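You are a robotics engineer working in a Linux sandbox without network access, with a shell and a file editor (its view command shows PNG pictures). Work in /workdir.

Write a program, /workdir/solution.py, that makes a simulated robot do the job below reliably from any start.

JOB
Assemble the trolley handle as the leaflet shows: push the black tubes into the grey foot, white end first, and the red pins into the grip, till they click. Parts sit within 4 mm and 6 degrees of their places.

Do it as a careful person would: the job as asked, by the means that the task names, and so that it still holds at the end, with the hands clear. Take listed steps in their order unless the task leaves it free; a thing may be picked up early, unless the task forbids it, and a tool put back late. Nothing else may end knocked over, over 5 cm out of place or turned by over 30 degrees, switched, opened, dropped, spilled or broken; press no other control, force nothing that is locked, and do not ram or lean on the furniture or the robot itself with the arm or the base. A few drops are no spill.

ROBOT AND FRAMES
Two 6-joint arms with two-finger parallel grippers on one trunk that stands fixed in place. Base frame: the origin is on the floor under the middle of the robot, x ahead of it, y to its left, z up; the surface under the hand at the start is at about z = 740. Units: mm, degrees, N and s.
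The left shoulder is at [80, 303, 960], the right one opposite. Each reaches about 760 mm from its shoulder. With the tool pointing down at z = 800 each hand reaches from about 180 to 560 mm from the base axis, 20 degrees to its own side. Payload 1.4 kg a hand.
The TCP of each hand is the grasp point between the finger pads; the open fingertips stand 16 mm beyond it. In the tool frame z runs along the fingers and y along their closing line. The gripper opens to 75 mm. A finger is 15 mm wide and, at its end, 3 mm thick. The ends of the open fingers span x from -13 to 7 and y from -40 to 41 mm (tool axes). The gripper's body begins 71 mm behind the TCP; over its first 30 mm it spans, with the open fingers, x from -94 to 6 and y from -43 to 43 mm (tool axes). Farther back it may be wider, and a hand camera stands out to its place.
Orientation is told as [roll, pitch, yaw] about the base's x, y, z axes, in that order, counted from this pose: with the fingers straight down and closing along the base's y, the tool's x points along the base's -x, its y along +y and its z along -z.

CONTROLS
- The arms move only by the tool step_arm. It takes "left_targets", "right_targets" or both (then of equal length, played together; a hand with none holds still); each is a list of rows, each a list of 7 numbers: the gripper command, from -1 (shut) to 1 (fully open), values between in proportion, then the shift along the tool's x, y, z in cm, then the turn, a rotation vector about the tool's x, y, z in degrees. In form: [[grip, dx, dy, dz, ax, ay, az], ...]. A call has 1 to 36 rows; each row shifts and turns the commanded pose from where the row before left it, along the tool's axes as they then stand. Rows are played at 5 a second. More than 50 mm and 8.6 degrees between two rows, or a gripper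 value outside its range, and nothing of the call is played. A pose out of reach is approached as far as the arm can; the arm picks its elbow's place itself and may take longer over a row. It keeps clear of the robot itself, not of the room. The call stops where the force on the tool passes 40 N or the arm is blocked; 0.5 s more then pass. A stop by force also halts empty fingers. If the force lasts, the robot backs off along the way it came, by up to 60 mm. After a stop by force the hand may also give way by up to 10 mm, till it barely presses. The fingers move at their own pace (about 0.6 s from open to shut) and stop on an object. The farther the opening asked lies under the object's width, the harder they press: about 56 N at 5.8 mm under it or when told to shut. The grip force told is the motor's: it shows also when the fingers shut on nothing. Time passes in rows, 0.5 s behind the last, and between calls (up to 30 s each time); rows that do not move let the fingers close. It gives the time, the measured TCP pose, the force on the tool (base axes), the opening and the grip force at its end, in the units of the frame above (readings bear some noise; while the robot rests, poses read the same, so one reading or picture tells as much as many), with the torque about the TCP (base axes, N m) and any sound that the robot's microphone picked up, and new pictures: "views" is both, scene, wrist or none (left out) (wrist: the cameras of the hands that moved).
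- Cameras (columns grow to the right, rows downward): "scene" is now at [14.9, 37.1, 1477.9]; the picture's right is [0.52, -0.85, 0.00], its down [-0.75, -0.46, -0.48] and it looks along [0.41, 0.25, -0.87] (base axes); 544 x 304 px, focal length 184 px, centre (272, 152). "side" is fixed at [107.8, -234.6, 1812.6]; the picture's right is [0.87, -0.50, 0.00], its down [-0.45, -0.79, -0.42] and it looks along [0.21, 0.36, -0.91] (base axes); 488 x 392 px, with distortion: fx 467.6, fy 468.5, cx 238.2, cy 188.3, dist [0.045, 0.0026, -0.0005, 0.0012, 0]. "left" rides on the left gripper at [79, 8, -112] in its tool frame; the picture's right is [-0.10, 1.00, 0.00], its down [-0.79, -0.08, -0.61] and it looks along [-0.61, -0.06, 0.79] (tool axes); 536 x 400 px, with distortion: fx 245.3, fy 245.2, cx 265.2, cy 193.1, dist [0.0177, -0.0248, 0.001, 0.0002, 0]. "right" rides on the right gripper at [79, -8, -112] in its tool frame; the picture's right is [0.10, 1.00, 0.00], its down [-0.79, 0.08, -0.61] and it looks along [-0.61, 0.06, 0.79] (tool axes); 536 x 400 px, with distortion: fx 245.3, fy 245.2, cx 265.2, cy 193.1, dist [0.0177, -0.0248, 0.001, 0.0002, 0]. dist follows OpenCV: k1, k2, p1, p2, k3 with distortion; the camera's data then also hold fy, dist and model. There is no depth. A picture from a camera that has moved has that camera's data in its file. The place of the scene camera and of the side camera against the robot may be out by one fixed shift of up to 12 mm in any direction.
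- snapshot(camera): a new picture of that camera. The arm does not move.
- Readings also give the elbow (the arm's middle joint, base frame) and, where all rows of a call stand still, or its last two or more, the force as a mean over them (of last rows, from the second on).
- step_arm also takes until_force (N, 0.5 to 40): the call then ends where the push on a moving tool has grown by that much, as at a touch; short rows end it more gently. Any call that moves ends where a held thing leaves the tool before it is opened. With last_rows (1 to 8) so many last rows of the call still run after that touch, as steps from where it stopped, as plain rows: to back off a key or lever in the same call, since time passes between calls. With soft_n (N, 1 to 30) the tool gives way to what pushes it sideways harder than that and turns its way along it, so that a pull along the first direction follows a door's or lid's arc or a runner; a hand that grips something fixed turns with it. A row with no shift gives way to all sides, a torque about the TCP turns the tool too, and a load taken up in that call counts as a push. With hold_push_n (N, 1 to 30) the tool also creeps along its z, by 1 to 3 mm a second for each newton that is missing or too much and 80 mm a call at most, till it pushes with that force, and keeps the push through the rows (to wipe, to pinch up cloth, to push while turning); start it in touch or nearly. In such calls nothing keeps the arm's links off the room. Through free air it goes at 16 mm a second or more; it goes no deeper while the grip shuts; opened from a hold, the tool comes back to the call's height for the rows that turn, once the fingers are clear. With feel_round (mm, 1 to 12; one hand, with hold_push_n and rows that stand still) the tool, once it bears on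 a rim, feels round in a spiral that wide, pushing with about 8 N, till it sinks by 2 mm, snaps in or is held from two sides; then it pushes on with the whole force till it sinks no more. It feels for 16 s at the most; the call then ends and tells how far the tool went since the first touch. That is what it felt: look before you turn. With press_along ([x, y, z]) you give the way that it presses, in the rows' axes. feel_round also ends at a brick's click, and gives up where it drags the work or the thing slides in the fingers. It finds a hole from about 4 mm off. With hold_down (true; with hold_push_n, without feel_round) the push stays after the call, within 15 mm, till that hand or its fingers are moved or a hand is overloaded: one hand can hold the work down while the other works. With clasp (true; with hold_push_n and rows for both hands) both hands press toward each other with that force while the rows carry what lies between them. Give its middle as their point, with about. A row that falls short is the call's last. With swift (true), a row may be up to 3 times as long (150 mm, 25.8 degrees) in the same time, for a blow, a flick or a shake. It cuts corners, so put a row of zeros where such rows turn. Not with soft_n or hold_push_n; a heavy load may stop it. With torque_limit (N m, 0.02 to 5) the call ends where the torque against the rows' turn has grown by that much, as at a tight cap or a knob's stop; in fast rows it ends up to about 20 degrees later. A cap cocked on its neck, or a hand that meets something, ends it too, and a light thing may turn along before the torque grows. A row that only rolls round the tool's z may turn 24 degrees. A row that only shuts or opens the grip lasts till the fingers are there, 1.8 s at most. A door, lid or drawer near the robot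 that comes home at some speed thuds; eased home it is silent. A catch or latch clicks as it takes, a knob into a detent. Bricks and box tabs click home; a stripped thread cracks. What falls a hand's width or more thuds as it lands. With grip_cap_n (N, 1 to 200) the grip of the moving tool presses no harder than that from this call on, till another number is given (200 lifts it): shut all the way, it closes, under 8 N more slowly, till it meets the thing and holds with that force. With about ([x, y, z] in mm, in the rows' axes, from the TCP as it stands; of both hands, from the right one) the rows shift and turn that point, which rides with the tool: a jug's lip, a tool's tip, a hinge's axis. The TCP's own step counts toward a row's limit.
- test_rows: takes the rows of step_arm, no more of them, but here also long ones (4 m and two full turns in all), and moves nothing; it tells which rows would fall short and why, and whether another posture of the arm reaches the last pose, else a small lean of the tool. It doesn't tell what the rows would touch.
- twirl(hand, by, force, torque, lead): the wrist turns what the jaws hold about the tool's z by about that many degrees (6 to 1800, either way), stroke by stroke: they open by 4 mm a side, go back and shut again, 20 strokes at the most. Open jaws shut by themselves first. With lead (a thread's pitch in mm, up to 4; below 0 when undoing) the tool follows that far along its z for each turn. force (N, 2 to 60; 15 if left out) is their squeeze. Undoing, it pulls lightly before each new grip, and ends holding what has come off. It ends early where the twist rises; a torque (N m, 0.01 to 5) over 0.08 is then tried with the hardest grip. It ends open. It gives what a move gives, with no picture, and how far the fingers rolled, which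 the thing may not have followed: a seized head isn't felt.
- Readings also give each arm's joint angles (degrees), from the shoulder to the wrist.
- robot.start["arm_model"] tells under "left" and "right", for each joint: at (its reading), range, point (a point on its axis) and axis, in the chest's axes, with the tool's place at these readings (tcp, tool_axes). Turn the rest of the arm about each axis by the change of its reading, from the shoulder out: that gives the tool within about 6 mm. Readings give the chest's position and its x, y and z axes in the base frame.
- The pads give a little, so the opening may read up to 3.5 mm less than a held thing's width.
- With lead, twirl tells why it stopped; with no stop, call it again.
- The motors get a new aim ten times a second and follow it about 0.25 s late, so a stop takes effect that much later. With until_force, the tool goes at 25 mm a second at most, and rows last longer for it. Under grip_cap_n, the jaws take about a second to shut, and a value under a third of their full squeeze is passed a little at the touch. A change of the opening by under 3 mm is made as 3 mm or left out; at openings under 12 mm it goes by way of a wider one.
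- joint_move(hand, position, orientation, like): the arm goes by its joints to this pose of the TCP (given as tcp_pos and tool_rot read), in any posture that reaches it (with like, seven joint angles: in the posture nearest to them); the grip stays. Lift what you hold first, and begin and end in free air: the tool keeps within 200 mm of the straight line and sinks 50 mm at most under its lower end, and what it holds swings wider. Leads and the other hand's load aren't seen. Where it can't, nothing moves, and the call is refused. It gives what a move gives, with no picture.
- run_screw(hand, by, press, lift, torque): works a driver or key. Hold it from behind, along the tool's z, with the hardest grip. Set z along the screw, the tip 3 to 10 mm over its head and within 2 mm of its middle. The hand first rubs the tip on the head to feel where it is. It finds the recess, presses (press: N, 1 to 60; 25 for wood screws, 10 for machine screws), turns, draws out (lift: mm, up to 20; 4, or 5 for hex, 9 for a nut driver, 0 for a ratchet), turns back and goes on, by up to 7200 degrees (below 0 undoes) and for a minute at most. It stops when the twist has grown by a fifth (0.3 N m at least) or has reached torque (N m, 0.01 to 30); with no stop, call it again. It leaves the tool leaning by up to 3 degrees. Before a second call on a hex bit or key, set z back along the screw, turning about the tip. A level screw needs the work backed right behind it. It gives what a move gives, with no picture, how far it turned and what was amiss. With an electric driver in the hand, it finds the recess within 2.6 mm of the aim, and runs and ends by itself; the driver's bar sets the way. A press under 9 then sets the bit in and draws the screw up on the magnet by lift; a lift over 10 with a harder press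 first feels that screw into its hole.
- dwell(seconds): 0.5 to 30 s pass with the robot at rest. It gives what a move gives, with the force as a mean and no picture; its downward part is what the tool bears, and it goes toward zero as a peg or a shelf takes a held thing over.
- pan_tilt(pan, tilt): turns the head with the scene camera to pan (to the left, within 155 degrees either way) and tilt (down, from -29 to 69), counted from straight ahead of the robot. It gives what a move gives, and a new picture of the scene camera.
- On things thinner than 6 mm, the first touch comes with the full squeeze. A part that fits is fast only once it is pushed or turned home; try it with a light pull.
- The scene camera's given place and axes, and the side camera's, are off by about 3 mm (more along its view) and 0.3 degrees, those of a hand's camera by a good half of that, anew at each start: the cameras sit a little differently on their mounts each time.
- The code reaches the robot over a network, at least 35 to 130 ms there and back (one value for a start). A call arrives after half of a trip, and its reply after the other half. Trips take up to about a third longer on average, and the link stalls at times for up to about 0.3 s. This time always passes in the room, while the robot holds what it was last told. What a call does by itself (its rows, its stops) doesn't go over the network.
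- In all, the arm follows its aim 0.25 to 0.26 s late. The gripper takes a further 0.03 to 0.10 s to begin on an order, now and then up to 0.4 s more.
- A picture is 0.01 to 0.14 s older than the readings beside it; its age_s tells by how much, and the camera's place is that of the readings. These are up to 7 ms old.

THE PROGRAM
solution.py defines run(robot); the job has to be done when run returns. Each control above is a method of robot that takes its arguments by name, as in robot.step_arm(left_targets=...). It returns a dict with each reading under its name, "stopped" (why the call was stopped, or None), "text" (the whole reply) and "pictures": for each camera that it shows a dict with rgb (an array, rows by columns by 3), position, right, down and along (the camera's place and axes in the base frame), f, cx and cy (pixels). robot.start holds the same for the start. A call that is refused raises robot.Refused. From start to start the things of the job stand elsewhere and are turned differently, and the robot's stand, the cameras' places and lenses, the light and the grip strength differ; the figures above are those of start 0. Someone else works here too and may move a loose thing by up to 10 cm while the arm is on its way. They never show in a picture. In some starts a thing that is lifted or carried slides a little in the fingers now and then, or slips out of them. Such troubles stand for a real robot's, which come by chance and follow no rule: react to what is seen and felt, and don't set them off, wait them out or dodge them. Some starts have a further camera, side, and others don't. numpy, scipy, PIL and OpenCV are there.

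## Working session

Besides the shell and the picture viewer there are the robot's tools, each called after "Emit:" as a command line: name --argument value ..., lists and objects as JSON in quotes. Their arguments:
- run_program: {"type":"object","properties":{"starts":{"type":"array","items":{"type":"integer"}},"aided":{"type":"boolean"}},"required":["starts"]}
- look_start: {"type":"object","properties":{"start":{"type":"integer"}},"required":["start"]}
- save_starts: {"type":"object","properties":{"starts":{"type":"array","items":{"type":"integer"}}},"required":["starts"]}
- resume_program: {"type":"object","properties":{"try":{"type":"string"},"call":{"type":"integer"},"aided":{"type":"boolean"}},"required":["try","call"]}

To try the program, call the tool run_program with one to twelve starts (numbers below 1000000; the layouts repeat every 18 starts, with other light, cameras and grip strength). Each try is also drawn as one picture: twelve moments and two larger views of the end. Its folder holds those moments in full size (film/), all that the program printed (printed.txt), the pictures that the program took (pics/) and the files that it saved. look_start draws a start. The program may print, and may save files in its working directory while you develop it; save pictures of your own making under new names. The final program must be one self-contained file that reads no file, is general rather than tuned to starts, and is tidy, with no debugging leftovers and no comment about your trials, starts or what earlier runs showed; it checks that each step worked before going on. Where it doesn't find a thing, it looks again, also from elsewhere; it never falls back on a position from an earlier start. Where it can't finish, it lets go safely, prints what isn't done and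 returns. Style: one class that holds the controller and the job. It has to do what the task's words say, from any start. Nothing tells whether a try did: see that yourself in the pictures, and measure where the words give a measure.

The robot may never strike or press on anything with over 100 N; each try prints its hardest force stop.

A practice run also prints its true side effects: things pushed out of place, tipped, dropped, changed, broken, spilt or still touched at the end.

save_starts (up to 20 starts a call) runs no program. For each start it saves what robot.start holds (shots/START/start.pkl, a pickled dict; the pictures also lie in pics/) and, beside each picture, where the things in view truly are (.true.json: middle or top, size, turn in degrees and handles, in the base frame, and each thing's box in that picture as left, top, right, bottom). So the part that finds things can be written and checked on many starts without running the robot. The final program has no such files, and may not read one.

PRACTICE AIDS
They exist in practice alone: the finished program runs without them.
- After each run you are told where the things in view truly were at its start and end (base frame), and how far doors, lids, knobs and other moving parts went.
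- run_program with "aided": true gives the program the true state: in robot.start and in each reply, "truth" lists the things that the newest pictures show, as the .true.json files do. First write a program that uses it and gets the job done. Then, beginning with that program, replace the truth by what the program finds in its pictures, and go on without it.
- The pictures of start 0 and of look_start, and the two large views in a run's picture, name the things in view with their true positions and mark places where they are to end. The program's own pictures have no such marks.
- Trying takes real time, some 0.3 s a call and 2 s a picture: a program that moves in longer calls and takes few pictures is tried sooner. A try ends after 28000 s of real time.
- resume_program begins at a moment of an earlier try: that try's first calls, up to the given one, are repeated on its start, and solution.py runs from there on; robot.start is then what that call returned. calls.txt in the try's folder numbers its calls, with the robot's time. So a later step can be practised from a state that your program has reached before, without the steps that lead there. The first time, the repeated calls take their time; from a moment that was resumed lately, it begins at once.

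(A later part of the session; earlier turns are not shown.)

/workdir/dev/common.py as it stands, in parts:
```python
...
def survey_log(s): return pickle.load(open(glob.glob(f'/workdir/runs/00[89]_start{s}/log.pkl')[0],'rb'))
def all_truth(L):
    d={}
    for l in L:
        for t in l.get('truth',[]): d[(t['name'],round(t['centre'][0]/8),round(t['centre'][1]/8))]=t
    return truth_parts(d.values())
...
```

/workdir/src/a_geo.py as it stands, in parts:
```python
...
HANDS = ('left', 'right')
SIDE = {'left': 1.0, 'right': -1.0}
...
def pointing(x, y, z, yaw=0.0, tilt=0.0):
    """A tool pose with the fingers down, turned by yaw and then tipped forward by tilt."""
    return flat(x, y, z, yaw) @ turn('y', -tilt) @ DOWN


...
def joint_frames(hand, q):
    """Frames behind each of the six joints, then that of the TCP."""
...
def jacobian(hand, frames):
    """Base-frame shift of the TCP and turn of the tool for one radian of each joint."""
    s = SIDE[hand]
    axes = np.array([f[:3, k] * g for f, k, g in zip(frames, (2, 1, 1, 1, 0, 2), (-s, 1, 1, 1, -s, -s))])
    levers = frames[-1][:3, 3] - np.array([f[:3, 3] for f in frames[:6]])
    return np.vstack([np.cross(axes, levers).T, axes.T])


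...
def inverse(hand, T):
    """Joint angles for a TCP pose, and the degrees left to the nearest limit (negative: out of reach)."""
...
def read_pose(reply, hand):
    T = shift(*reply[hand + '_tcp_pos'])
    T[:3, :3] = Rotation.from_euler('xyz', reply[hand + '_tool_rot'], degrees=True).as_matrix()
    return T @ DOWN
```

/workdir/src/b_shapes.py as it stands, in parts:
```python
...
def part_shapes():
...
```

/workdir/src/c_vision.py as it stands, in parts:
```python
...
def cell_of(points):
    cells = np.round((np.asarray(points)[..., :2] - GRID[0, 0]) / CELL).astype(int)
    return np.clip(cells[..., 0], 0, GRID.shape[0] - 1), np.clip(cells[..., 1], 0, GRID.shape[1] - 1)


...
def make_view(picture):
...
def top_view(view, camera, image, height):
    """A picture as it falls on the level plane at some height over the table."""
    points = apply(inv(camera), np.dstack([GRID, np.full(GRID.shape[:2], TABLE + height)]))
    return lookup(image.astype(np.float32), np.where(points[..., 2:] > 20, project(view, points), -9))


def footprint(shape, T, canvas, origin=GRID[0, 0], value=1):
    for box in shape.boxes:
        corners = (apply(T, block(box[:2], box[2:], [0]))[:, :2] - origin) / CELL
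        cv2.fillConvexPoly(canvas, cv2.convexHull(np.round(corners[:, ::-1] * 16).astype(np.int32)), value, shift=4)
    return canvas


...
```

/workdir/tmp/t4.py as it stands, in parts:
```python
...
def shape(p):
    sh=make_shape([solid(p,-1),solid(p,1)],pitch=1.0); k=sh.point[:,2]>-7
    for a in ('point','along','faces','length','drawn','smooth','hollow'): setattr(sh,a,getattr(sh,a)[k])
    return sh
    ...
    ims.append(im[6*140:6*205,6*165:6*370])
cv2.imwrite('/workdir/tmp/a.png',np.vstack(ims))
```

```bash
cd /workdir && cat dev/common.py dev/mot0.py tmp/main.py tmp/t3.py; ls runs; ls tmp | grep -v png | grep -v pkl
```

```text
import pickle,glob,time,sys,os
os.environ['OMP_NUM_THREADS']='1'
SRC=''.join(open(f).read() for f in sorted(glob.glob('/workdir/src/*.py')))
exec(compile(SRC,'SRC','exec'))
np.set_printoptions(precision=1,suppress=True,linewidth=200)
KIND={'handle foot':'foot','guide bezel':'bezel','hand grip':'grip','outer tube':'outer','inner tube':'inner','lock pin':'pin','pin block':'block'}
REST=dict(foot=13,bezel=13,grip=13,outer=9,inner=6.5,pin=7.5,block=10)
def truth_parts(truth):
    out=[]
    for t in truth:
        k=KIND.get(t['name'])
        if k:
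            T=flat(t['centre'][0],t['centre'][1],t['centre'][2],t['yaw']+dict(grip=90,block=90,pin=90).get(k,0))
            if k=='grip': T=T@shift(0,1.5,0)
            out.append((k,T))
    return out
def survey_log(s): return pickle.load(open(glob.glob(f'/workdir/runs/00[89]_start{s}/log.pkl')[0],'rb'))
def all_truth(L):
    d={}
    for l in L:
        for t in l.get('truth',[]): d[(t['name'],round(t['centre'][0]/8),round(t['centre'][1]/8))]=t
    return truth_parts(d.values())
def compare(a,tr,show=True):
    """Estimated poses against the truth after the best planar fit."""
    pairs=[]
    for n in a.known():
        T=a.pose(n); c=[TT for k,TT in tr if k==kind_of(n)]
        if c: pairs.append((n,T,min(c,key=lambda TT:np.linalg.norm(TT[:2,3]-T[:2,3]))))
    good=[p for p in pairs if a.frames[p[0]].seen>=0] or pairs
    A=np.array([p[1][:2,3] for p in good]);B=np.array([p[2][:2,3] for p in good]); ca,cb=A.mean(0),B.mean(0)
    z=((B-cb)@[1,1j]*np.conj((A-ca)@[1,1j])).sum(); G=flat(*cb,0,np.degrees(np.angle(z)))@shift(*-ca,0)
    o=f'gauge {(cb-ca).round(0)} {np.degrees(np.angle(z)):.1f} |'
    for n,T,TT in pairs:
        e=to_twist(inv(TT)@G@T); yw=wrap(yaw_of(G@T)-yaw_of(TT),180 if kind_of(n) in('inner','block') else 360)
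        o+=f" {n[:2]}{'' if a.frames[n].seen>=0 else '?'}{'!' if a.frames[n].missed>a.frames[n].seen else ''} {np.linalg.norm(e[:2]):.1f}/{yw:.0f}"
    return o+' missing '+str([n for n in THINGS if n not in a.known()])*(len(a.known())<10)
def overlay(a,view,scale=2,gamma=0.7,names=None):
    im=cv2.resize((255*(view.rgb[...,::-1]/255)**gamma).astype(np.uint8),None,fx=scale,fy=scale,interpolation=cv2.INTER_CUBIC)
    for n in names or a.known():
        e=visible_edges(view,a.frames[n].shape,inv(a.camera(view))@a.pose(n),a.in_the_way(view,[n]))
        if e is None: continue
        ok=a.frames[n].seen==view.clock
        for u,b in zip(e.pixel,e.border): cv2.circle(im,tuple((((u+0.5)*scale-0.5)*8).astype(int)),5,((0,255,255) if b else (0,160,0)) if ok else (0,0,255),-1,cv2.LINE_AA,3)
    return im[::-1,::-1] if view.hand else im
import pickle
np.set_printoptions(precision=1, suppress=True, linewidth=200)
def tool(x, y, z, yaw=0, tilt=0): return flat(x, y, z, yaw) @ turn('y', -tilt) @ DOWN
class X:
    def __init__(s, robot):
        s.r = robot; s.last = robot.start
        s.cmd = {h: s.pose(h) for h in HANDS}
        s.grip = {'left': 1., 'right': 1.}
        s.log = [dict(robot.start, cmd=dict(s.cmd), tag='start')]; s.tag = ''
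    def pose(s, h):
        T = shift(*s.last[h + '_tcp_pos']); T[:3, :3] = Rotation.from_euler('xyz', s.last[h + '_tool_rot'], degrees=True).as_matrix()
        return T @ DOWN
    def q(s, h): return np.delete(s.last[h + '_joint angles'], 2)
    def path(s, h, way, views='none', grip=None, **kw):
        if grip is not None: s.grip[h] = grip
        rows = []; T = s.cmd[h]
        for W in way:
            v = to_twist(inv(T) @ W); rows.append([s.grip[h], *(v[:3] / 10), *v[3:]]); T = W
        rows = [[float(a) for a in r] for r in rows]
        for i in range(0, len(rows), 36):
            s.last = s.r.step_arm(**{h + '_targets': rows[i:i + 36]}, views=views if i + 36 >= len(rows) else 'none', **kw)
        s.cmd[h] = T
        if s.last['stopped'] or 'out of reach' in s.last['text']:
            print('RESET', [l for l in s.last['text'].split('\n') if 'reach' in l or 'stop' in l]); s.cmd[h] = s.pose(h)
        s.log.append(dict(s.last, cmd=dict(s.cmd), tag=s.tag, hand=h))
        return s.last
    def go(s, h, T, step=35, ang=7, hold=0, n=None, **kw):
        A = s.cmd[h]
        q0, _ = inverse(h, A); q1, sp = inverse(h, T)
        if sp < 0: print('unreachable', q1, sp); return None
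        v = to_twist(inv(A) @ T)
        n = n or max(1, int(np.ceil(max(np.linalg.norm(v[:3]) / step, np.linalg.norm(v[3:]) / ang, abs(q1 - q0).max() / ang))))
        way = []
        for i in range(1, n + 1):
            W = forward(h, q0 + (q1 - q0) * i / n); W[:3, 3] = A[:3, 3] + (T[:3, 3] - A[:3, 3]) * i / n
            way.append(W)
        return s.path(h, way + [T] * hold, **kw)
    def show(s, h):
        qc = inverse(h, s.cmd[h])[0]
        print(s.tag, f"{s.last['clock']:.1f}", h, 'cmd', s.cmd[h][:3, 3], 'err', s.pose(h)[:3, 3] - s.cmd[h][:3, 3], 'dq', np.round(inverse(h, s.pose(h))[0] - qc, 2).tolist(), 'F', s.last[h + '_ft_force'], 'w', s.last[h + '_gripper_width'], s.last['stopped'] or '')
    def save(s): pickle.dump(s.log, open('log.pkl', 'wb'))

def run(robot):
    x = X(robot)
    out = {}
    for h in HANDS:
        x.go(h, tool(370, 170 * SIDE[h], 830, 0 if h == 'left' else 80, 0 if h == 'left' else 20), hold=2)
        q0 = inverse(h, x.cmd[h])[0]
        rows = []
        for d in list(np.arange(0, 1.6, 0.1)) + list(np.arange(1.5, -1.1, -0.1)):
            x.path(h, [forward(h, q0 + d)])
            rows.append(np.r_[d, inverse(h, x.pose(h))[0] - q0])
        out[h] = np.array(rows)
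        rows = []
        for k, (amp, n) in enumerate([(1.0, 6), (1.0, 6), (1.0, 6), (1.0, 12), (1.0, 12), (1.0, 12), (2, 8), (2, 8), (2, 8)]):
            d = [0, 0.4, -0.3][k % 3]
            x.path(h, [forward(h, q0 + d + amp * (-1) ** i * (1 - i / n)) for i in range(n + 1)])
            rows.append(np.r_[amp, n, inverse(h, x.pose(h))[0] - q0 - d])
        out[h + 'd'] = np.array(rows)
    pickle.dump(out, open('out.pkl', 'wb'))
exec(open('/workdir/dev/common.py').read())
res={}
for s in map(int,sys.argv[1:]):
    L=survey_log(s); tr=all_truth(L); t0=time.time()
    a=Assembler(NS(start=L[0])); ims=[]
    for l in L[1:]:
        a.command=dict(l['cmd']); a.take(l)
        if l['tag']=='scene': a.read_scene(THINGS); print(s,compare(a,tr))
        elif l['pictures']:
            v=a.study(l['hand'])
            if any(a.frames[n].seen==v.clock for n in a.known()):
                a.note_mat(v)
                for n in THINGS:
                    if n not in a.known(): a.refind(v,n)
            ims.append(overlay(a,v,1))
    print('  ',compare(a,tr),round(time.time()-t0),[round(a.frames[n].facing,1) for n in PARTS[:4]])
    while len(ims)<8: ims.append(ims[0]*0)
    ims.append(cv2.resize(np.dstack([a.table*90,a.mat*90,a.obstacles*255]).astype(np.uint8)[::-1,::-1],(536,400)))
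    cv2.imwrite(f'/workdir/tmp/s{s:02d}.png',np.vstack([np.hstack(ims[i:i+3]) for i in (0,3,6)]))
    pickle.dump({h:(a.frames[h].errors,to_twist(inv(arm_base(h))@a.frames[h+' base'].T)) for h in HANDS},open(f'/workdir/tmp/cal{s:02d}.pkl','wb'))
002_start1
003_start17
004_start0
005_start0
006_start0
006_start13
006_start15
007_start0
008_start0
008_start1
008_start2
008_start3
008_start4
008_start5
008_start6
008_start7
008_start8
009_start10
009_start11
009_start12
009_start13
009_start14
009_start15
009_start16
009_start17
009_start9
010_start0
010_start13
lay.py
main.py
o1
o2
t.py
t1.py
t2.py
t3.py
t4.py
t5.py
```

View /workdir/start0/pics/000_scene.png

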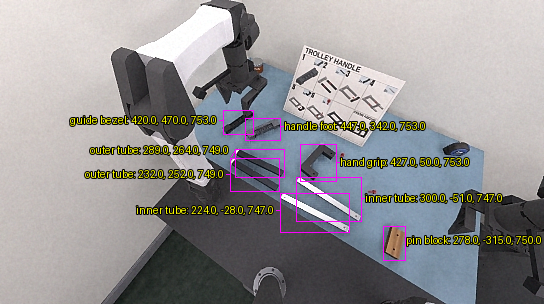

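View /workdir/tmp/leaf.png

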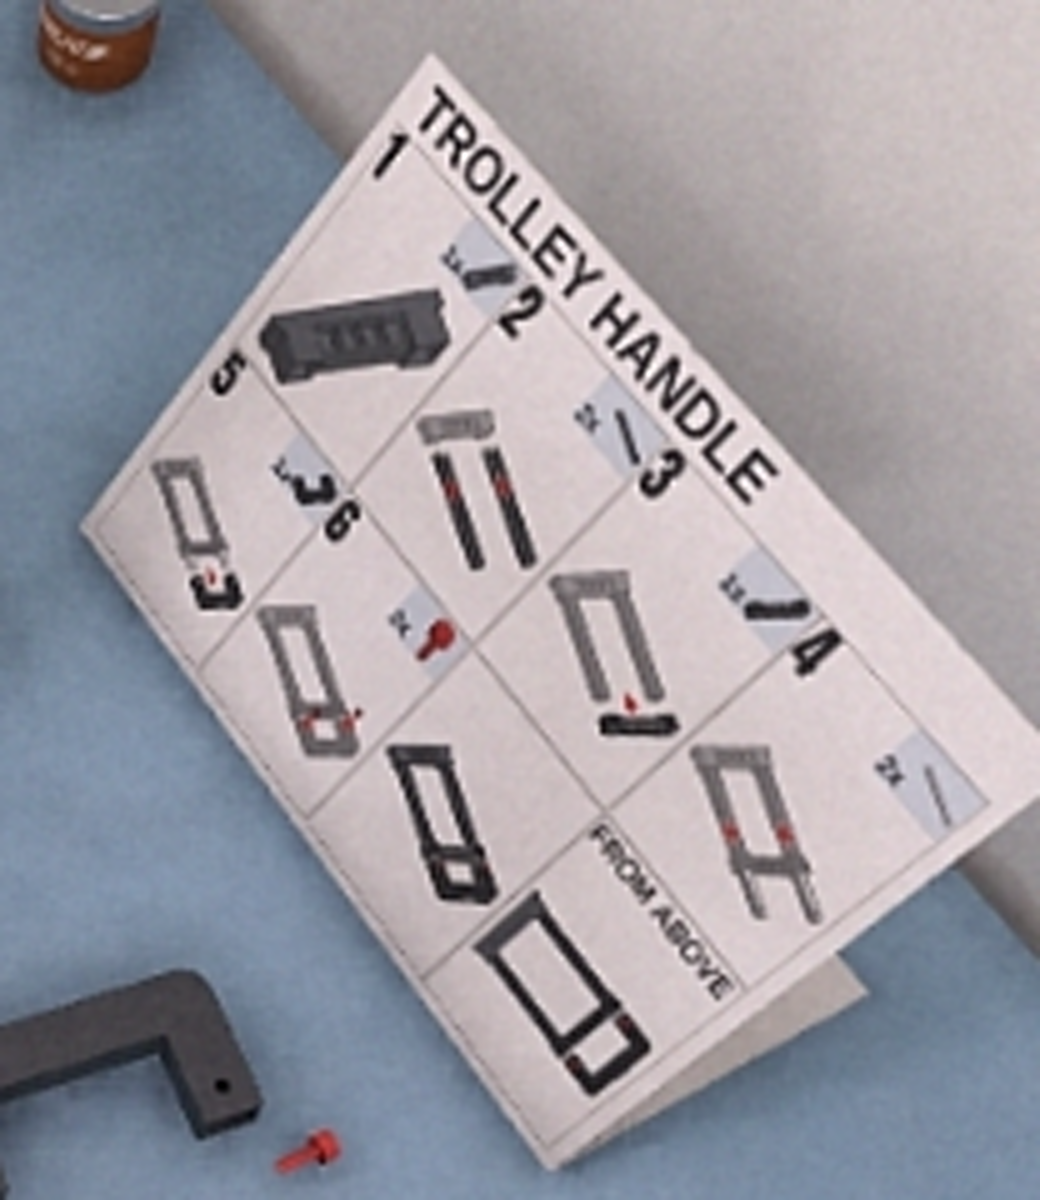

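```bash
cd /workdir && cat tmp/lay.py; cat dev/sheet.py; ls runs/008_start0 runs/008_start0/film | head -40; cat runs/008_start0/printed.txt | tail -20; cat runs/008_start0/calls.txt | head
```

```text
import json,glob,pickle,numpy as np
for i in range(18):
    th={}
    for f in glob.glob(f'shots/{i}/pics/*.true.json'):
        for t in json.load(open(f))['things']:
            th[(t['name'],tuple(t['centre']))]=t
    s=pickle.load(open(f'shots/{i}/start.pkl','rb'))
    print(i,'L',s['left_tcp_pos'],s['left_tool_rot'],'R',s['right_tcp_pos'],s['right_tool_rot'],s['head pan, tilt'],s['chest position'], list(s['pictures']))
    print('    ',' | '.join(f"{k[0].split()[-1] if 'tube' not in k[0] else k[0].split()[0]} {int(k[1][0])},{int(k[1][1])},{int(k[1][2])} y{int(t['yaw'])}" for k,t in sorted(th.items())))
import sys,cv2,numpy as np,glob,os
# usage: sheet.py out cols scale [rot] files...
out=sys.argv[1];cols=int(sys.argv[2]);sc=float(sys.argv[3]);fs=sys.argv[4:]
crop=None
if fs[0].startswith('crop='): crop=[int(v) for v in fs[0][5:].split(',')];fs=fs[1:]
ims=[]
for f in fs:
    i=cv2.imread(f)
    if crop: i=i[crop[1]:crop[3],crop[0]:crop[2]]
    g=float(os.environ.get('G',1))
    if g!=1: i=(255*(i/255.)**g).astype(np.uint8)
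    if os.environ.get('ROT'): i=i[::-1,::-1]
    i=cv2.resize(i,None,fx=sc,fy=sc,interpolation=cv2.INTER_CUBIC if sc>1 else cv2.INTER_AREA)
    cv2.putText(i,os.path.basename(f)[:-4] if not os.environ.get('FULL') else f[-40:],(3,14),0,0.5,(0,255,255),1)
    ims.append(i)
H=max(i.shape[0] for i in ims);W=max(i.shape[1] for i in ims)
def pad(i):
    o=np.zeros((H,W,3),np.uint8);o[:i.shape[0],:i.shape[1]]=i;return o
ims=[pad(i) for i in ims]
while len(ims)%cols: ims.append(np.zeros((H,W,3),np.uint8))
cv2.imwrite(out,np.vstack([np.hstack(ims[r:r+cols]) for r in range(0,len(ims),cols)]))
runs/008_start0:
calls.txt
film
film.png
log.pkl
pics
printed.txt
solution.py

runs/008_start0/film:
00_0s.png
01_0s.png
02_4s.png
03_4s.png
04_14s.png
05_14s.png
06_19s.png
07_19s.png
08_28s.png
09_28s.png
10_33s.png
11_33s.png
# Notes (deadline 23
1 1.6 s step_arm
2 3.0 s step_arm
3 4.4 s pan_tilt
4 6.6 s step_arm
5 9.2 s step_arm
6 13.6 s step_arm
7 16.9 s step_arm
8 18.6 s step_arm
9 20.8 s step_arm
10 23.4 s step_arm
```

```bash
cd /workdir && cat > tmp/maps.py <<'EOF'
exec(open('/workdir/dev/common.py').read())
ims=[]
for s in range(18):
    L=survey_log(s); tr=all_truth(L)
    l=[l for l in L if l['tag']=='scene'][0]
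    v=make_view(l['pictures']['scene'])
    im=np.dstack([top_view(v,v.pose,v.rgb[...,k],0) for k in (2,1,0)])
    im=(255*(im/255)**0.7).astype(np.uint8).copy()
    for k,T in tr:
        m=footprint(part_shapes.__dict__.setdefault('c',None) or (part_shapes.__dict__.__setitem__('c',part_shapes()) or part_shapes.c)[k] if False else SH[k],T,np.zeros(im.shape[:2],np.uint8)) if 'SH' in globals() else None
        if m is None:
            SH=part_shapes(); m=footprint(SH[k],T,np.zeros(im.shape[:2],np.uint8))
        im[m>0]=dict(foot=(0,200,0),bezel=(0,220,220),grip=(200,0,200),outer=(0,0,0),inner=(255,255,255),pin=(0,0,255),block=(0,120,255))[k]
    for hy in (300,-300):
        c=cell_of([60,hy]); 
        for r in (510,597): cv2.circle(im,(int(c[1]),int(c[0])),int(r/CELL),(0,255,255),1)
    for x in range(100,900,100): im[cell_of([x,0])[0],::4]=(255,0,0)
    for y in range(-700,800,100): im[::4,cell_of([100,y])[1]]=(255,0,0)
    im=np.ascontiguousarray(im[::-1,::-1]); cv2.putText(im,str(s),(5,25),0,0.9,(0,255,255),2)
    ims.append(im)
cv2.imwrite('/workdir/tmp/a.png',np.vstack([np.hstack(ims[i:i+3]) for i in (0,3,6)]))
cv2.imwrite('/workdir/tmp/b.png',np.vstack([np.hstack(ims[i:i+3]) for i in (9,12,15)]))
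EOF
python3 tmp/maps.py
```

```text
(no output)
```

View /workdir/tmp/a.png

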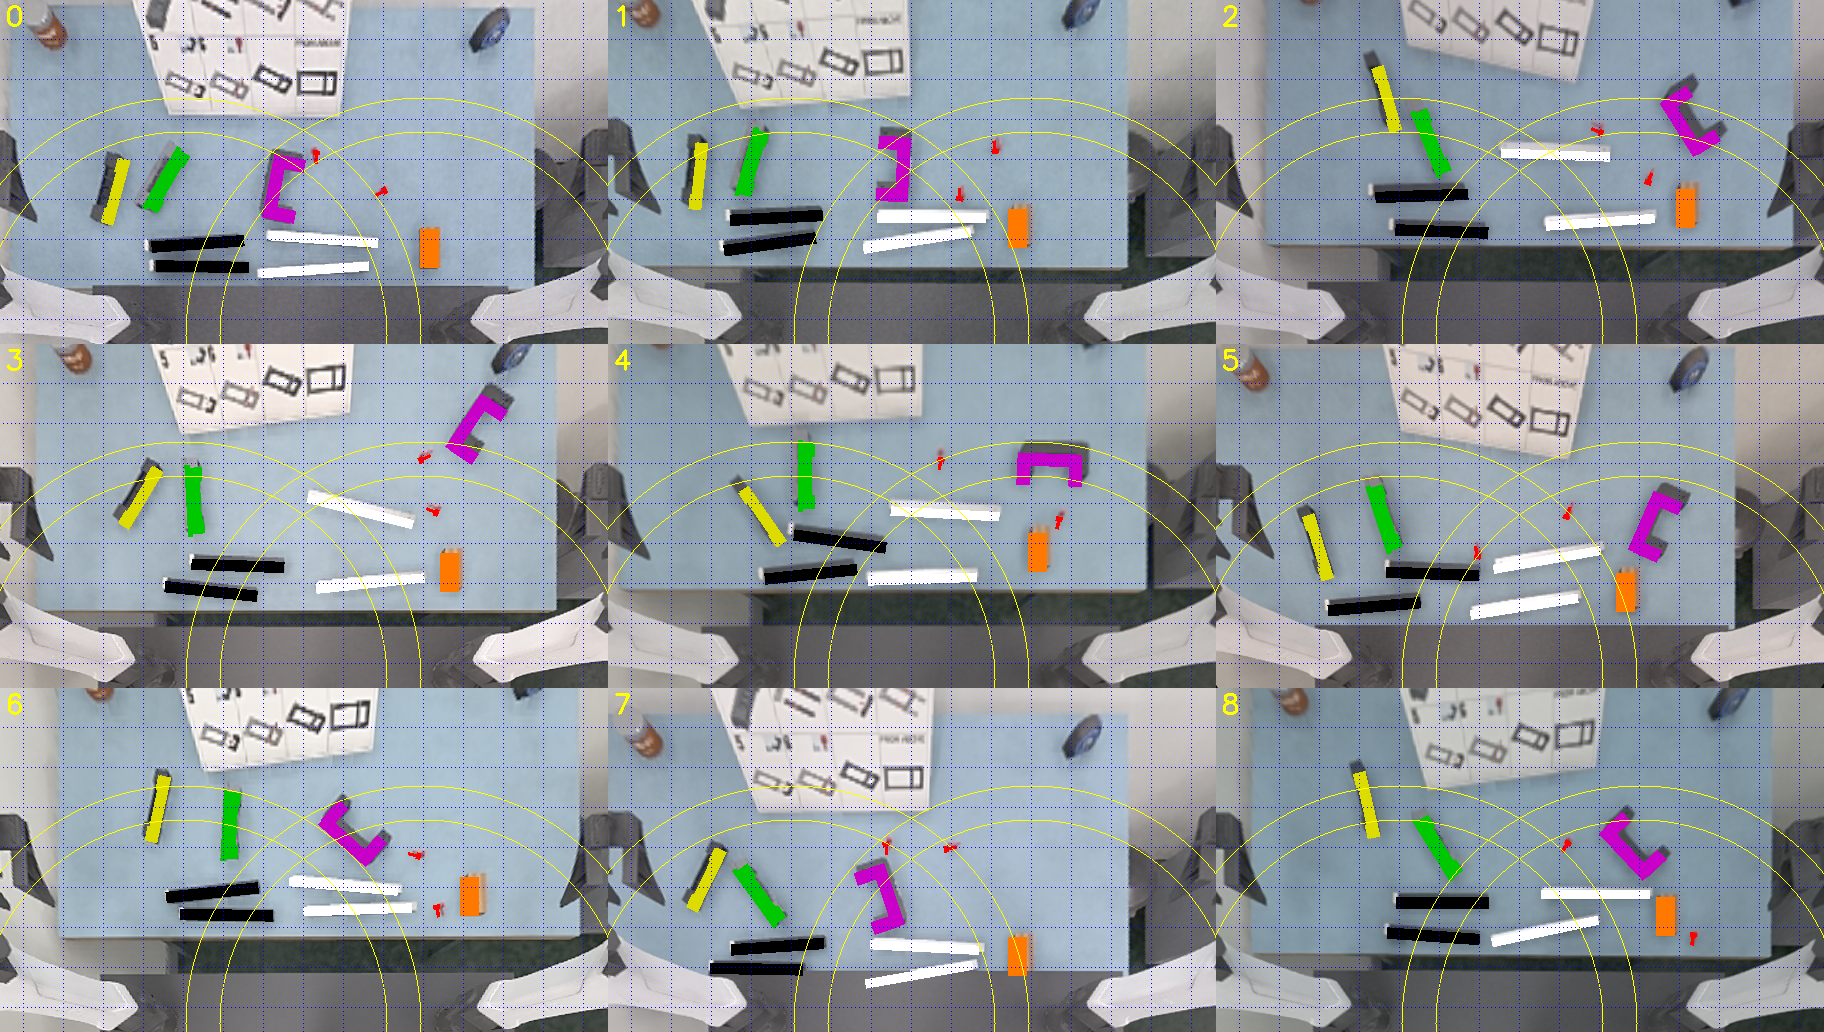

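View /workdir/tmp/b.png

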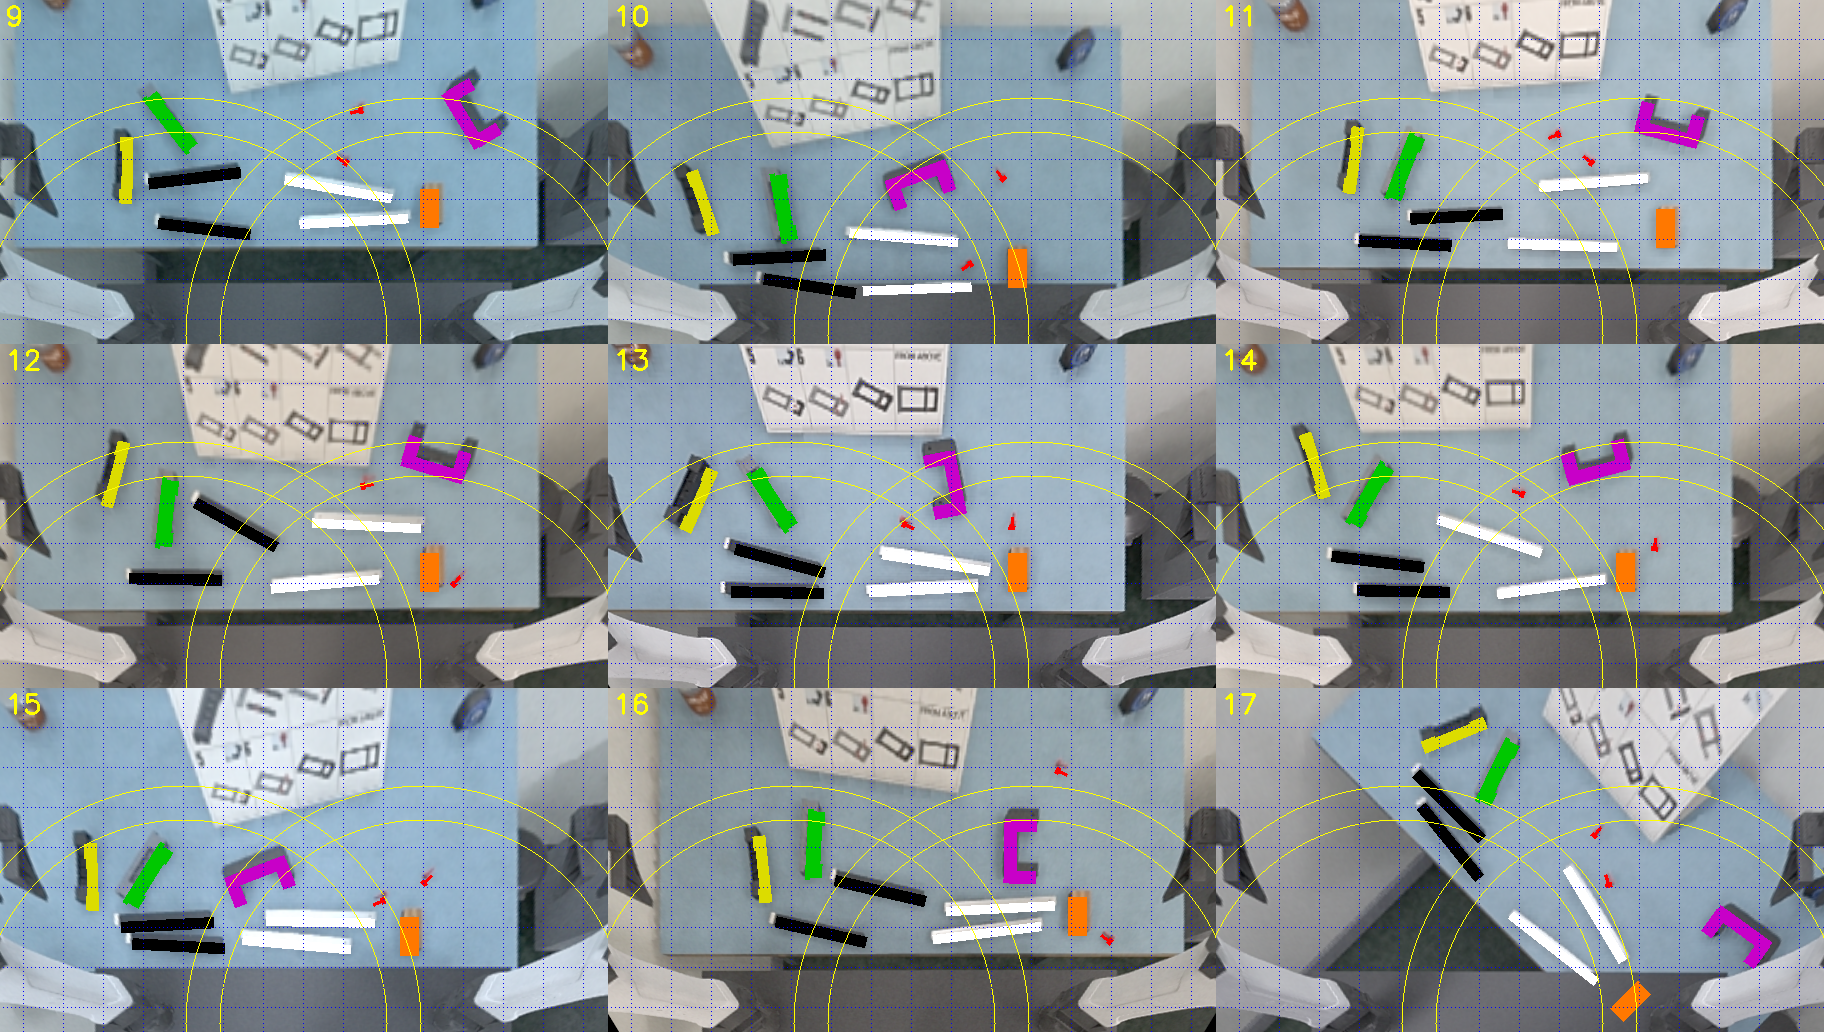

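```bash
cd /workdir && df -h . | tail -1; ls runs/008_start0/pics | head -8; python3 - <<'EOF'
import pickle,cv2,numpy as np,glob
L=pickle.load(open('/workdir/runs/008_start0/log.pkl','rb'))
l=[l for l in L if l['tag']=='scene'][0]
print({k:(v if k not in('pictures','truth','cmd') else '') for k,v in l.items()})
p=l['pictures']['scene']; print({k:v for k,v in p.items() if k!='rgb'})
for f in sorted(glob.glob('/workdir/runs/008_start0/pics/*scene.png')):
    i=cv2.imread(f)[...,::-1]; print(f, i.shape, np.abs(i.astype(int)-p['rgb']).max() if i.shape==p['rgb'].shape else '')
print(l['truth'][:3])
EOF
sed -i 's/(2, 8), (2, 8), (2, 8)/(0.7, 8), (0.7, 8), (0.7, 8)/; s/(1.0, 6)/(0.9, 6)/g; s/(1.0, 12)/(0.9, 12)/g' tmp/main.py && cat dev/geo.py dev/mot0.py tmp/main.py > solution.py
```

```text
/dev/vda        252G  2.1G   80G   3% /
000_left.json
000_left.png
000_right.json
000_right.png
000_scene.json
000_scene.png
000_side.json
000_side.png
{'stopped': None, 'text': 'clock: 4.4\nleft_tcp_pos: [259.1, 480.3, 984.2]\nleft_tool_rot: [0.7, 0.0, 0.1]\nleft_ft_force: [0.0, 0.1, -0.2]\nleft_torque: [-0.03, 0.04, 0.07]\nleft_gripper_width: 75.0\nleft_grasp_force: 0.0\nleft_joint angles: [-36.3, 6.2, 0.0, 97.1, 76.2, 90.6, -36.2]\nleft_elbow: [99.0, 328.9, 1221.9]\nright_tcp_pos: [259.4, -481.1, 980.8]\nright_tool_rot: [-0.8, 0.0, -0.3]\nright_ft_force: [-0.4, 0.8, -0.4]\nright_torque: [-0.02, 0.02, -0.05]\nright_gripper_width: 75.0\nright_grasp_force: 0.0\nright_joint angles: [-36.3, 6.3, 0.0, 97.7, 75.4, 90.7, -36.0]\nright_elbow: [100.1, -328.9, 1221.8]\nchest position: [0.0, -0.0, 960.0]\nchest axes: [[1.0, 0.0, 0.0], [0.0, 1.0, 0.0], [0.0, 0.0, 1.0]]\nhead pan, tilt: [0.1, 58.0]', 'clock': 4.4, 'left_tcp_pos': [259.1, 480.3, 984.2], 'left_tool_rot': [0.7, 0.0, 0.1], 'left_ft_force':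 [0.0, 0.1, -0.2], 'left_torque': [-0.03, 0.04, 0.07], 'left_gripper_width': 75.0, 'left_grasp_force': 0.0, 'left_joint angles': [-36.3, 6.2, 0.0, 97.1, 76.2, 90.6, -36.2], 'left_elbow': [99.0, 328.9, 1221.9], 'right_tcp_pos': [259.4, -481.1, 980.8], 'right_tool_rot': [-0.8, 0.0, -0.3], 'right_ft_force': [-0.4, 0.8, -0.4], 'right_torque': [-0.02, 0.02, -0.05], 'right_gripper_width': 75.0, 'right_grasp_force': 0.0, 'right_joint angles': [-36.3, 6.3, 0.0, 97.7, 75.4, 90.7, -36.0], 'right_elbow': [100.1, -328.9, 1221.8], 'chest position': [0.0, -0.0, 960.0], 'chest axes': [[1.0, 0.0, 0.0], [0.0, 1.0, 0.0], [0.0, 0.0, 1.0]], 'head pan, tilt': [0.1, 58.0], 'truth': '', 'pictures': '', 'cmd': '', 'tag': 'scene'}
{'position': array([2.9200e+01, 1.0000e-01, 1.4817e+03]), 'right': array([ 0.0018, -1.    ,  0.    ]), 'down': array([-0.8482, -0.0015, -0.5297]), 'along': array([ 0.5297,  0.001 , -0.8482]), 'f': 184.5, 'cx': 272.0, 'cy': 152.0, 'age_s': 0.113}
/workdir/runs/008_start0/pics/000_scene.png (304, 544, 3) 246
/workdir/runs/008_start0/pics/003_scene.png (304, 544, 3) 0
[{'name': 'handle foot', 'centre': [447.0, 342.0, 753.0], 'size': [176.0, 26.0, 40.0], 'yaw': -30.0, 'tilt': 90, 'foot_top_z': [740.0, 766.0]}, {'name': 'guide bezel', 'centre': [420.0, 470.0, 753.0], 'size': [168.0, 26.0, 30.0], 'yaw': -15.0, 'tilt': 90, 'foot_top_z': [740.0, 766.0]}, {'name': 'inner tube', 'centre': [224.0, -28.0, 747.0], 'size': [21.0, 13.0, 270.0], 'yaw': 4.0, 'tilt': 90, 'foot_top_z': [740.0, 753.0]}]
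```

Emit:
run_program --starts '[0,13]' --aided true

```text
start 0: the program ran to its end; ended at 118 s after 104 calls; force stops 0; side effects: none; picture: runs/011_start0/film.png
truly, at the start (base frame, mm): handle foot middle [447.0, 342.0, 753.0], turned -30.0 degrees; guide bezel middle [420.0, 470.0, 753.0], turned -15.0 degrees; inner tube middle [224.0, -28.0, 747.0], turned 4.0 degrees; inner tube middle [300.0, -51.0, 747.0], turned -4.0 degrees; hand grip middle [427.0, 50.0, 753.0], turned 79.0 degrees; outer tube middle [232.0, 252.0, 749.0], turned -1.0 degrees; outer tube middle [289.0, 264.0, 749.0], turned 4.0 degrees; lock pin middle [417.0, -194.0, 748.0], turned -60.0 degrees; lock pin middle [506.0, -32.0, 748.0], turned -4.0 degrees; pin block middle [278.0, -315.0, 750.0], turned -90.0 degrees
truly, at the end (base frame, mm): handle foot middle [447.0, 342.0, 753.0], turned -30.0 degrees; guide bezel middle [420.0, 470.0, 753.0], turned -15.0 degrees; inner tube middle [224.0, -28.0, 747.0], turned 4.0 degrees; inner tube middle [300.0, -51.0, 747.0], turned -4.0 degrees; hand grip middle [427.0, 50.0, 753.0], turned 79.0 degrees; outer tube middle [232.0, 252.0, 749.0], turned -1.0 degrees; outer tube middle [289.0, 264.0, 749.0], turned 4.0 degrees; lock pin middle [417.0, -194.0, 748.0], turned -60.0 degrees; lock pin middle [506.0, -32.0, 748.0], turned -4.0 degrees; pin block middle [278.0, -315.0, 750.0], turned -90.0 degrees; leaflet middle [702.0, 114.0, 873.0], turned -91.0 degrees

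start 13: the program ran to its end; ended at 117 s after 104 calls; force stops 0; side effects: none; picture: runs/011_start13/film.png
truly, at the start (base frame, mm): handle foot middle [510.0, 347.0, 753.0], turned 33.0 degrees; guide bezel middle [508.0, 532.0, 753.0], turned -24.0 degrees; inner tube middle [284.0, -30.0, 747.0], turned 3.0 degrees; inner tube middle [351.0, -61.0, 747.0], turned -9.0 degrees; hand grip middle [547.0, -85.0, 753.0], turned -79.0 degrees; outer tube middle [277.0, 335.0, 749.0], turned -1.0 degrees; outer tube middle [356.0, 329.0, 749.0], turned -15.0 degrees; lock pin middle [443.0, 8.0, 748.0], turned 64.0 degrees; lock pin middle [450.0, -252.0, 748.0], turned 175.0 degrees; pin block middle [328.0, -265.0, 750.0], turned -90.0 degrees
truly, at the end (base frame, mm): handle foot middle [510.0, 347.0, 753.0], turned 33.0 degrees; guide bezel middle [508.0, 532.0, 753.0], turned -24.0 degrees; inner tube middle [284.0, -30.0, 747.0], turned 3.0 degrees; inner tube middle [351.0, -61.0, 747.0], turned -9.0 degrees; hand grip middle [547.0, -85.0, 753.0], turned -79.0 degrees; outer tube middle [277.0, 335.0, 749.0], turned -1.0 degrees; outer tube middle [356.0, 329.0, 749.0], turned -15.0 degrees; lock pin middle [443.0, 8.0, 748.0], turned 64.0 degrees; lock pin middle [450.0, -252.0, 748.0], turned 175.0 degrees; pin block middle [328.0, -265.0, 750.0], turned -90.0 degrees; leaflet middle [752.0, 132.0, 873.0], turned -91.0 degrees
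```

```bash
cd /workdir && python3 - <<'EOF'
import pickle,numpy as np,cv2
np.set_printoptions(precision=2,suppress=True,linewidth=200)
for s in (0,13):
    o=pickle.load(open(f'runs/011_start{s}/out.pkl','rb'))
    for h in ('left','right'):
        a=o[h]
        if (s,h) in((0,'left'),(13,'right')): print(s,h); print(np.c_[a[:,0],a[:,1:]][::2].T)
        print(o[h+'d'][:,2:].T)
EOF
```

```text
0 left
[[ 0.    0.2   0.4   0.6   0.8   1.    1.2   1.4   1.5   1.3   1.1   0.9   0.7   0.5   0.3   0.1  -0.1  -0.3  -0.5  -0.7  -0.9 ]
 [-0.07 -0.05  0.1   0.2   0.56  0.89  1.05  1.25  1.3   1.12  1.05  1.04  0.87  0.84  0.69  0.47  0.05 -0.22 -0.29 -0.5  -0.65]
 [-0.4  -0.17  0.13  0.31  0.5   0.53  0.6   0.95  0.86  0.99  1.02  1.06  1.08  1.03  0.95  0.88  0.49  0.53  0.22 -0.15 -0.36]
 [-0.14 -0.1   0.05  0.25  0.83  0.8   1.13  1.15  1.54  1.47  1.4   1.12  1.02  0.75  0.57  0.4   0.42  0.07 -0.34 -0.37 -0.45]
 [ 0.8   0.52  0.56  0.72  1.    1.02  1.04  1.48  1.31  1.3   1.22  1.14  0.86  0.87  0.51  0.23 -0.08 -0.24 -0.41 -0.75 -1.17]
 [ 0.12  0.12  0.26  0.27  0.5   0.81  1.07  1.18  1.23  1.11  1.05  1.06  0.99  1.01  0.84  0.61  0.23  0.09 -0.02 -0.28 -0.46]
 [-0.17 -0.25 -0.11  0.39  0.64  0.88  1.04  1.23  1.28  1.19  1.23  1.22  1.16  1.13  0.48  0.36  0.05 -0.12 -0.19 -0.3  -0.36]]
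[[ 0.03  0.05 -0.02 -0.09  0.11 -0.14 -0.02  0.1  -0.02]
 [-0.04 -0.05  0.34 -0.03 -0.03  0.06 -0.15 -0.19  0.14]
 [-0.07  0.1   0.25  0.17  0.32  0.17  0.22  0.23  0.52]
 [ 0.11 -0.26  0.02  0.05 -0.05 -0.02  0.15  0.01 -0.18]
 [ 0.   -0.02  0.09 -0.07  0.02  0.13  0.02  0.09  0.03]
 [-0.07 -0.05 -0.02  0.01  0.    0.06  0.08 -0.1  -0.02]]
[[ 0.02  0.05  0.01 -0.03 -0.09 -0.08 -0.12  0.01  0.  ]
 [ 0.    0.04  0.3   0.1   0.    0.14 -0.03  0.01  0.41]
 [ 0.06  0.14 -0.08 -0.03 -0.16  0.05 -0.02 -0.03 -0.08]
 [-0.05  0.04 -0.01  0.3   0.39  0.16 -0.14  0.17  0.17]
 [ 0.23  0.16  0.24  0.13  0.03  0.15  0.12  0.09  0.3 ]
 [ 0.01 -0.1   0.05 -0.23 -0.32 -0.17 -0.15 -0.3  -0.05]]
[[-0.01 -0.07 -0.04  0.01 -0.    0.07  0.01 -0.14  0.06]
 [-0.49 -0.13  0.43 -0.06 -0.13 -0.25 -0.2  -0.15  0.08]
 [ 0.37  0.32  0.43  0.37  0.25  0.45  0.3   0.04  0.21]
 [-0.13  0.14 -0.19 -0.09  0.12 -0.25 -0.16  0.34 -0.19]
 [-0.12 -0.01 -0.04  0.02  0.02  0.01  0.13  0.03  0.16]
 [-0.11  0.03 -0.14  0.01 -0.01 -0.03 -0.09 -0.25 -0.14]]
13 right
[[ 0.    0.2   0.4   0.6   0.8   1.    1.2   1.4   1.5   1.3   1.1   0.9   0.7   0.5   0.3   0.1  -0.1  -0.3  -0.5  -0.7  -0.9 ]
 [ 0.06  0.11  0.29  0.61  0.76  0.79  0.87  1.15  1.19  1.18  0.91  0.95  0.9   0.82  0.39  0.44  0.06 -0.   -0.15 -0.4  -0.5 ]
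 [-0.45 -0.28 -0.04  0.04  0.21  0.39  0.81  1.1   1.14  1.1   1.05  1.07  1.08  0.97  0.82  0.79  0.51  0.33  0.17 -0.21 -0.21]
 [-0.15  0.47  0.37  0.65  0.61  0.93  1.21  1.5   1.55  1.56  1.39  1.23  0.87  0.72  0.64  0.4   0.44  0.22 -0.29 -0.28 -0.52]
 [ 0.2   0.04  0.48  0.42  0.67  0.68  1.04  1.33  1.31  1.31  1.17  1.13  1.06  0.71  0.27 -0.11 -0.4  -0.5  -0.38 -0.75 -0.81]
 [ 0.24  0.22  0.46  0.62  0.85  1.    0.93  1.42  1.37  1.28  1.03  1.06  0.96  1.    0.6   0.65  0.14  0.2   0.07 -0.33 -0.4 ]
 [ 0.27  0.32  0.33  0.64  0.87  0.96  1.04  1.4   1.42  1.31  1.23  0.83  0.89  0.78  0.45  0.49  0.17  0.17  0.01 -0.1  -0.75]]
[[ 0.17 -0.05 -0.1  -0.17 -0.19  0.15 -0.03  0.04 -0.23]
 [ 0.07 -0.06  0.4   0.21  0.2   0.35 -0.08 -0.05  0.41]
 [ 0.22  0.33  0.05 -0.2   0.23 -0.    0.14 -0.06 -0.2 ]
 [-0.23 -0.19 -0.09  0.19 -0.1  -0.05 -0.11  0.02 -0.09]
 [-0.04 -0.11  0.03 -0.12 -0.14 -0.05 -0.09 -0.01 -0.19]
 [ 0.05 -0.15 -0.1  -0.13 -0.26 -0.03 -0.01 -0.11 -0.33]]
```

```bash
cd /workdir && python3 - <<'EOF'
exec(open('/workdir/dev/common.py').read())
np.set_printoptions(precision=2,suppress=True,linewidth=200)
for s in (0,13):
    o=pickle.load(open(f'runs/011_start{s}/out.pkl','rb'))
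    for h in ('left','right'):
        q0=inverse(h,pointing(370,170*SIDE[h],830,0 if h=='left' else 80,0 if h=='left' else 20))[0]
        J=jacobian(h,joint_frames(h,q0))
        e=o[h+'d'][:,2:]; print(s,h,'tcp err',(np.radians(e)@J[:3].T).std(0),'mean',(np.radians(e)@J[:3].T).mean(0),'rot',(e@J[3:].T).std(0))
        a=o[h]; e=a[6:16,1:]-a[6:16,:1]; print('   ramp tcp',(np.radians(e)@J[:3].T).std(0),'rot',(e@J[3:].T).std(0),'q',e.mean(0),e.std(0))
        e=a[30:,1:]-a[30:,:1]; print('   down tcp',(np.radians(e)@J[:3].T).std(0),'rot',(e@J[3:].T).std(0),'q',e.mean(0),e.std(0))
# joint readings against IK of the pose reading
d=[]
for s in range(18):
    for l in survey_log(s):
        for h in HANDS: d.append(inverse(h,read_pose(l,h))[0]-np.delete(l[h+'_joint angles'],2))
d=np.array(d); print(d.mean(0),d.std(0))
EOF
```

```text
0 left tcp err [0.92 0.63 1.11] mean [-1.15  0.54 -0.73] rot [0.11 0.21 0.12]
   ramp tcp [0.89 0.5  0.63] rot [0.09 0.24 0.07] q [-0.22 -0.48 -0.1  -0.02 -0.25 -0.18] [0.08 0.12 0.13 0.13 0.08 0.05]
   down tcp [0.61 0.45 0.43] rot [0.1  0.15 0.13] q [0.2  0.7  0.35 0.03 0.42 0.32] [0.09 0.1  0.1  0.11 0.08 0.14]
0 right tcp err [0.67 0.29 0.78] mean [-0.24 -0.82 -0.61] rot [0.11 0.17 0.11]
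   ramp tcp [0.84 0.31 0.61] rot [0.18 0.16 0.15] q [-0.29 -0.58 -0.13 -0.02 -0.31 -0.33] [0.1  0.09 0.1  0.09 0.18 0.19]
   down tcp [0.68 0.38 0.54] rot [0.11 0.19 0.08] q [0.15 0.63 0.29 0.31 0.44 0.14] [0.08 0.07 0.1  0.16 0.13 0.1 ]
13 left tcp err [0.67 0.47 1.45] mean [-1.35  0.68 -0.45] rot [0.11 0.24 0.08]
   ramp tcp [1.02 0.43 0.55] rot [0.11 0.26 0.09] q [-0.16 -0.51  0.   -0.02 -0.21 -0.36] [0.08 0.12 0.11 0.15 0.09 0.11]
   down tcp [0.64 0.55 0.48] rot [0.18 0.14 0.15] q [0.21 0.73 0.33 0.06 0.39 0.26] [0.09 0.12 0.13 0.13 0.14 0.18]
13 right tcp err [0.79 0.68 0.89] mean [-0.29 -0.19 -1.07] rot [0.08 0.14 0.07]
   ramp tcp [0.9  0.78 1.04] rot [0.11 0.26 0.07] q [-0.2  -0.5   0.03 -0.19 -0.07 -0.05] [0.12 0.14 0.1  0.11 0.09 0.07]
   down tcp [0.64 0.3  0.75] rot [0.15 0.15 0.16] q [ 0.29  0.62  0.36 -0.06  0.45  0.36] [0.08 0.11 0.11 0.12 0.13 0.16]
[ 0.    0.   -0.03  0.03  0.   -0.  ] [0.04 0.05 0.05 0.05 0.04 0.04]
```

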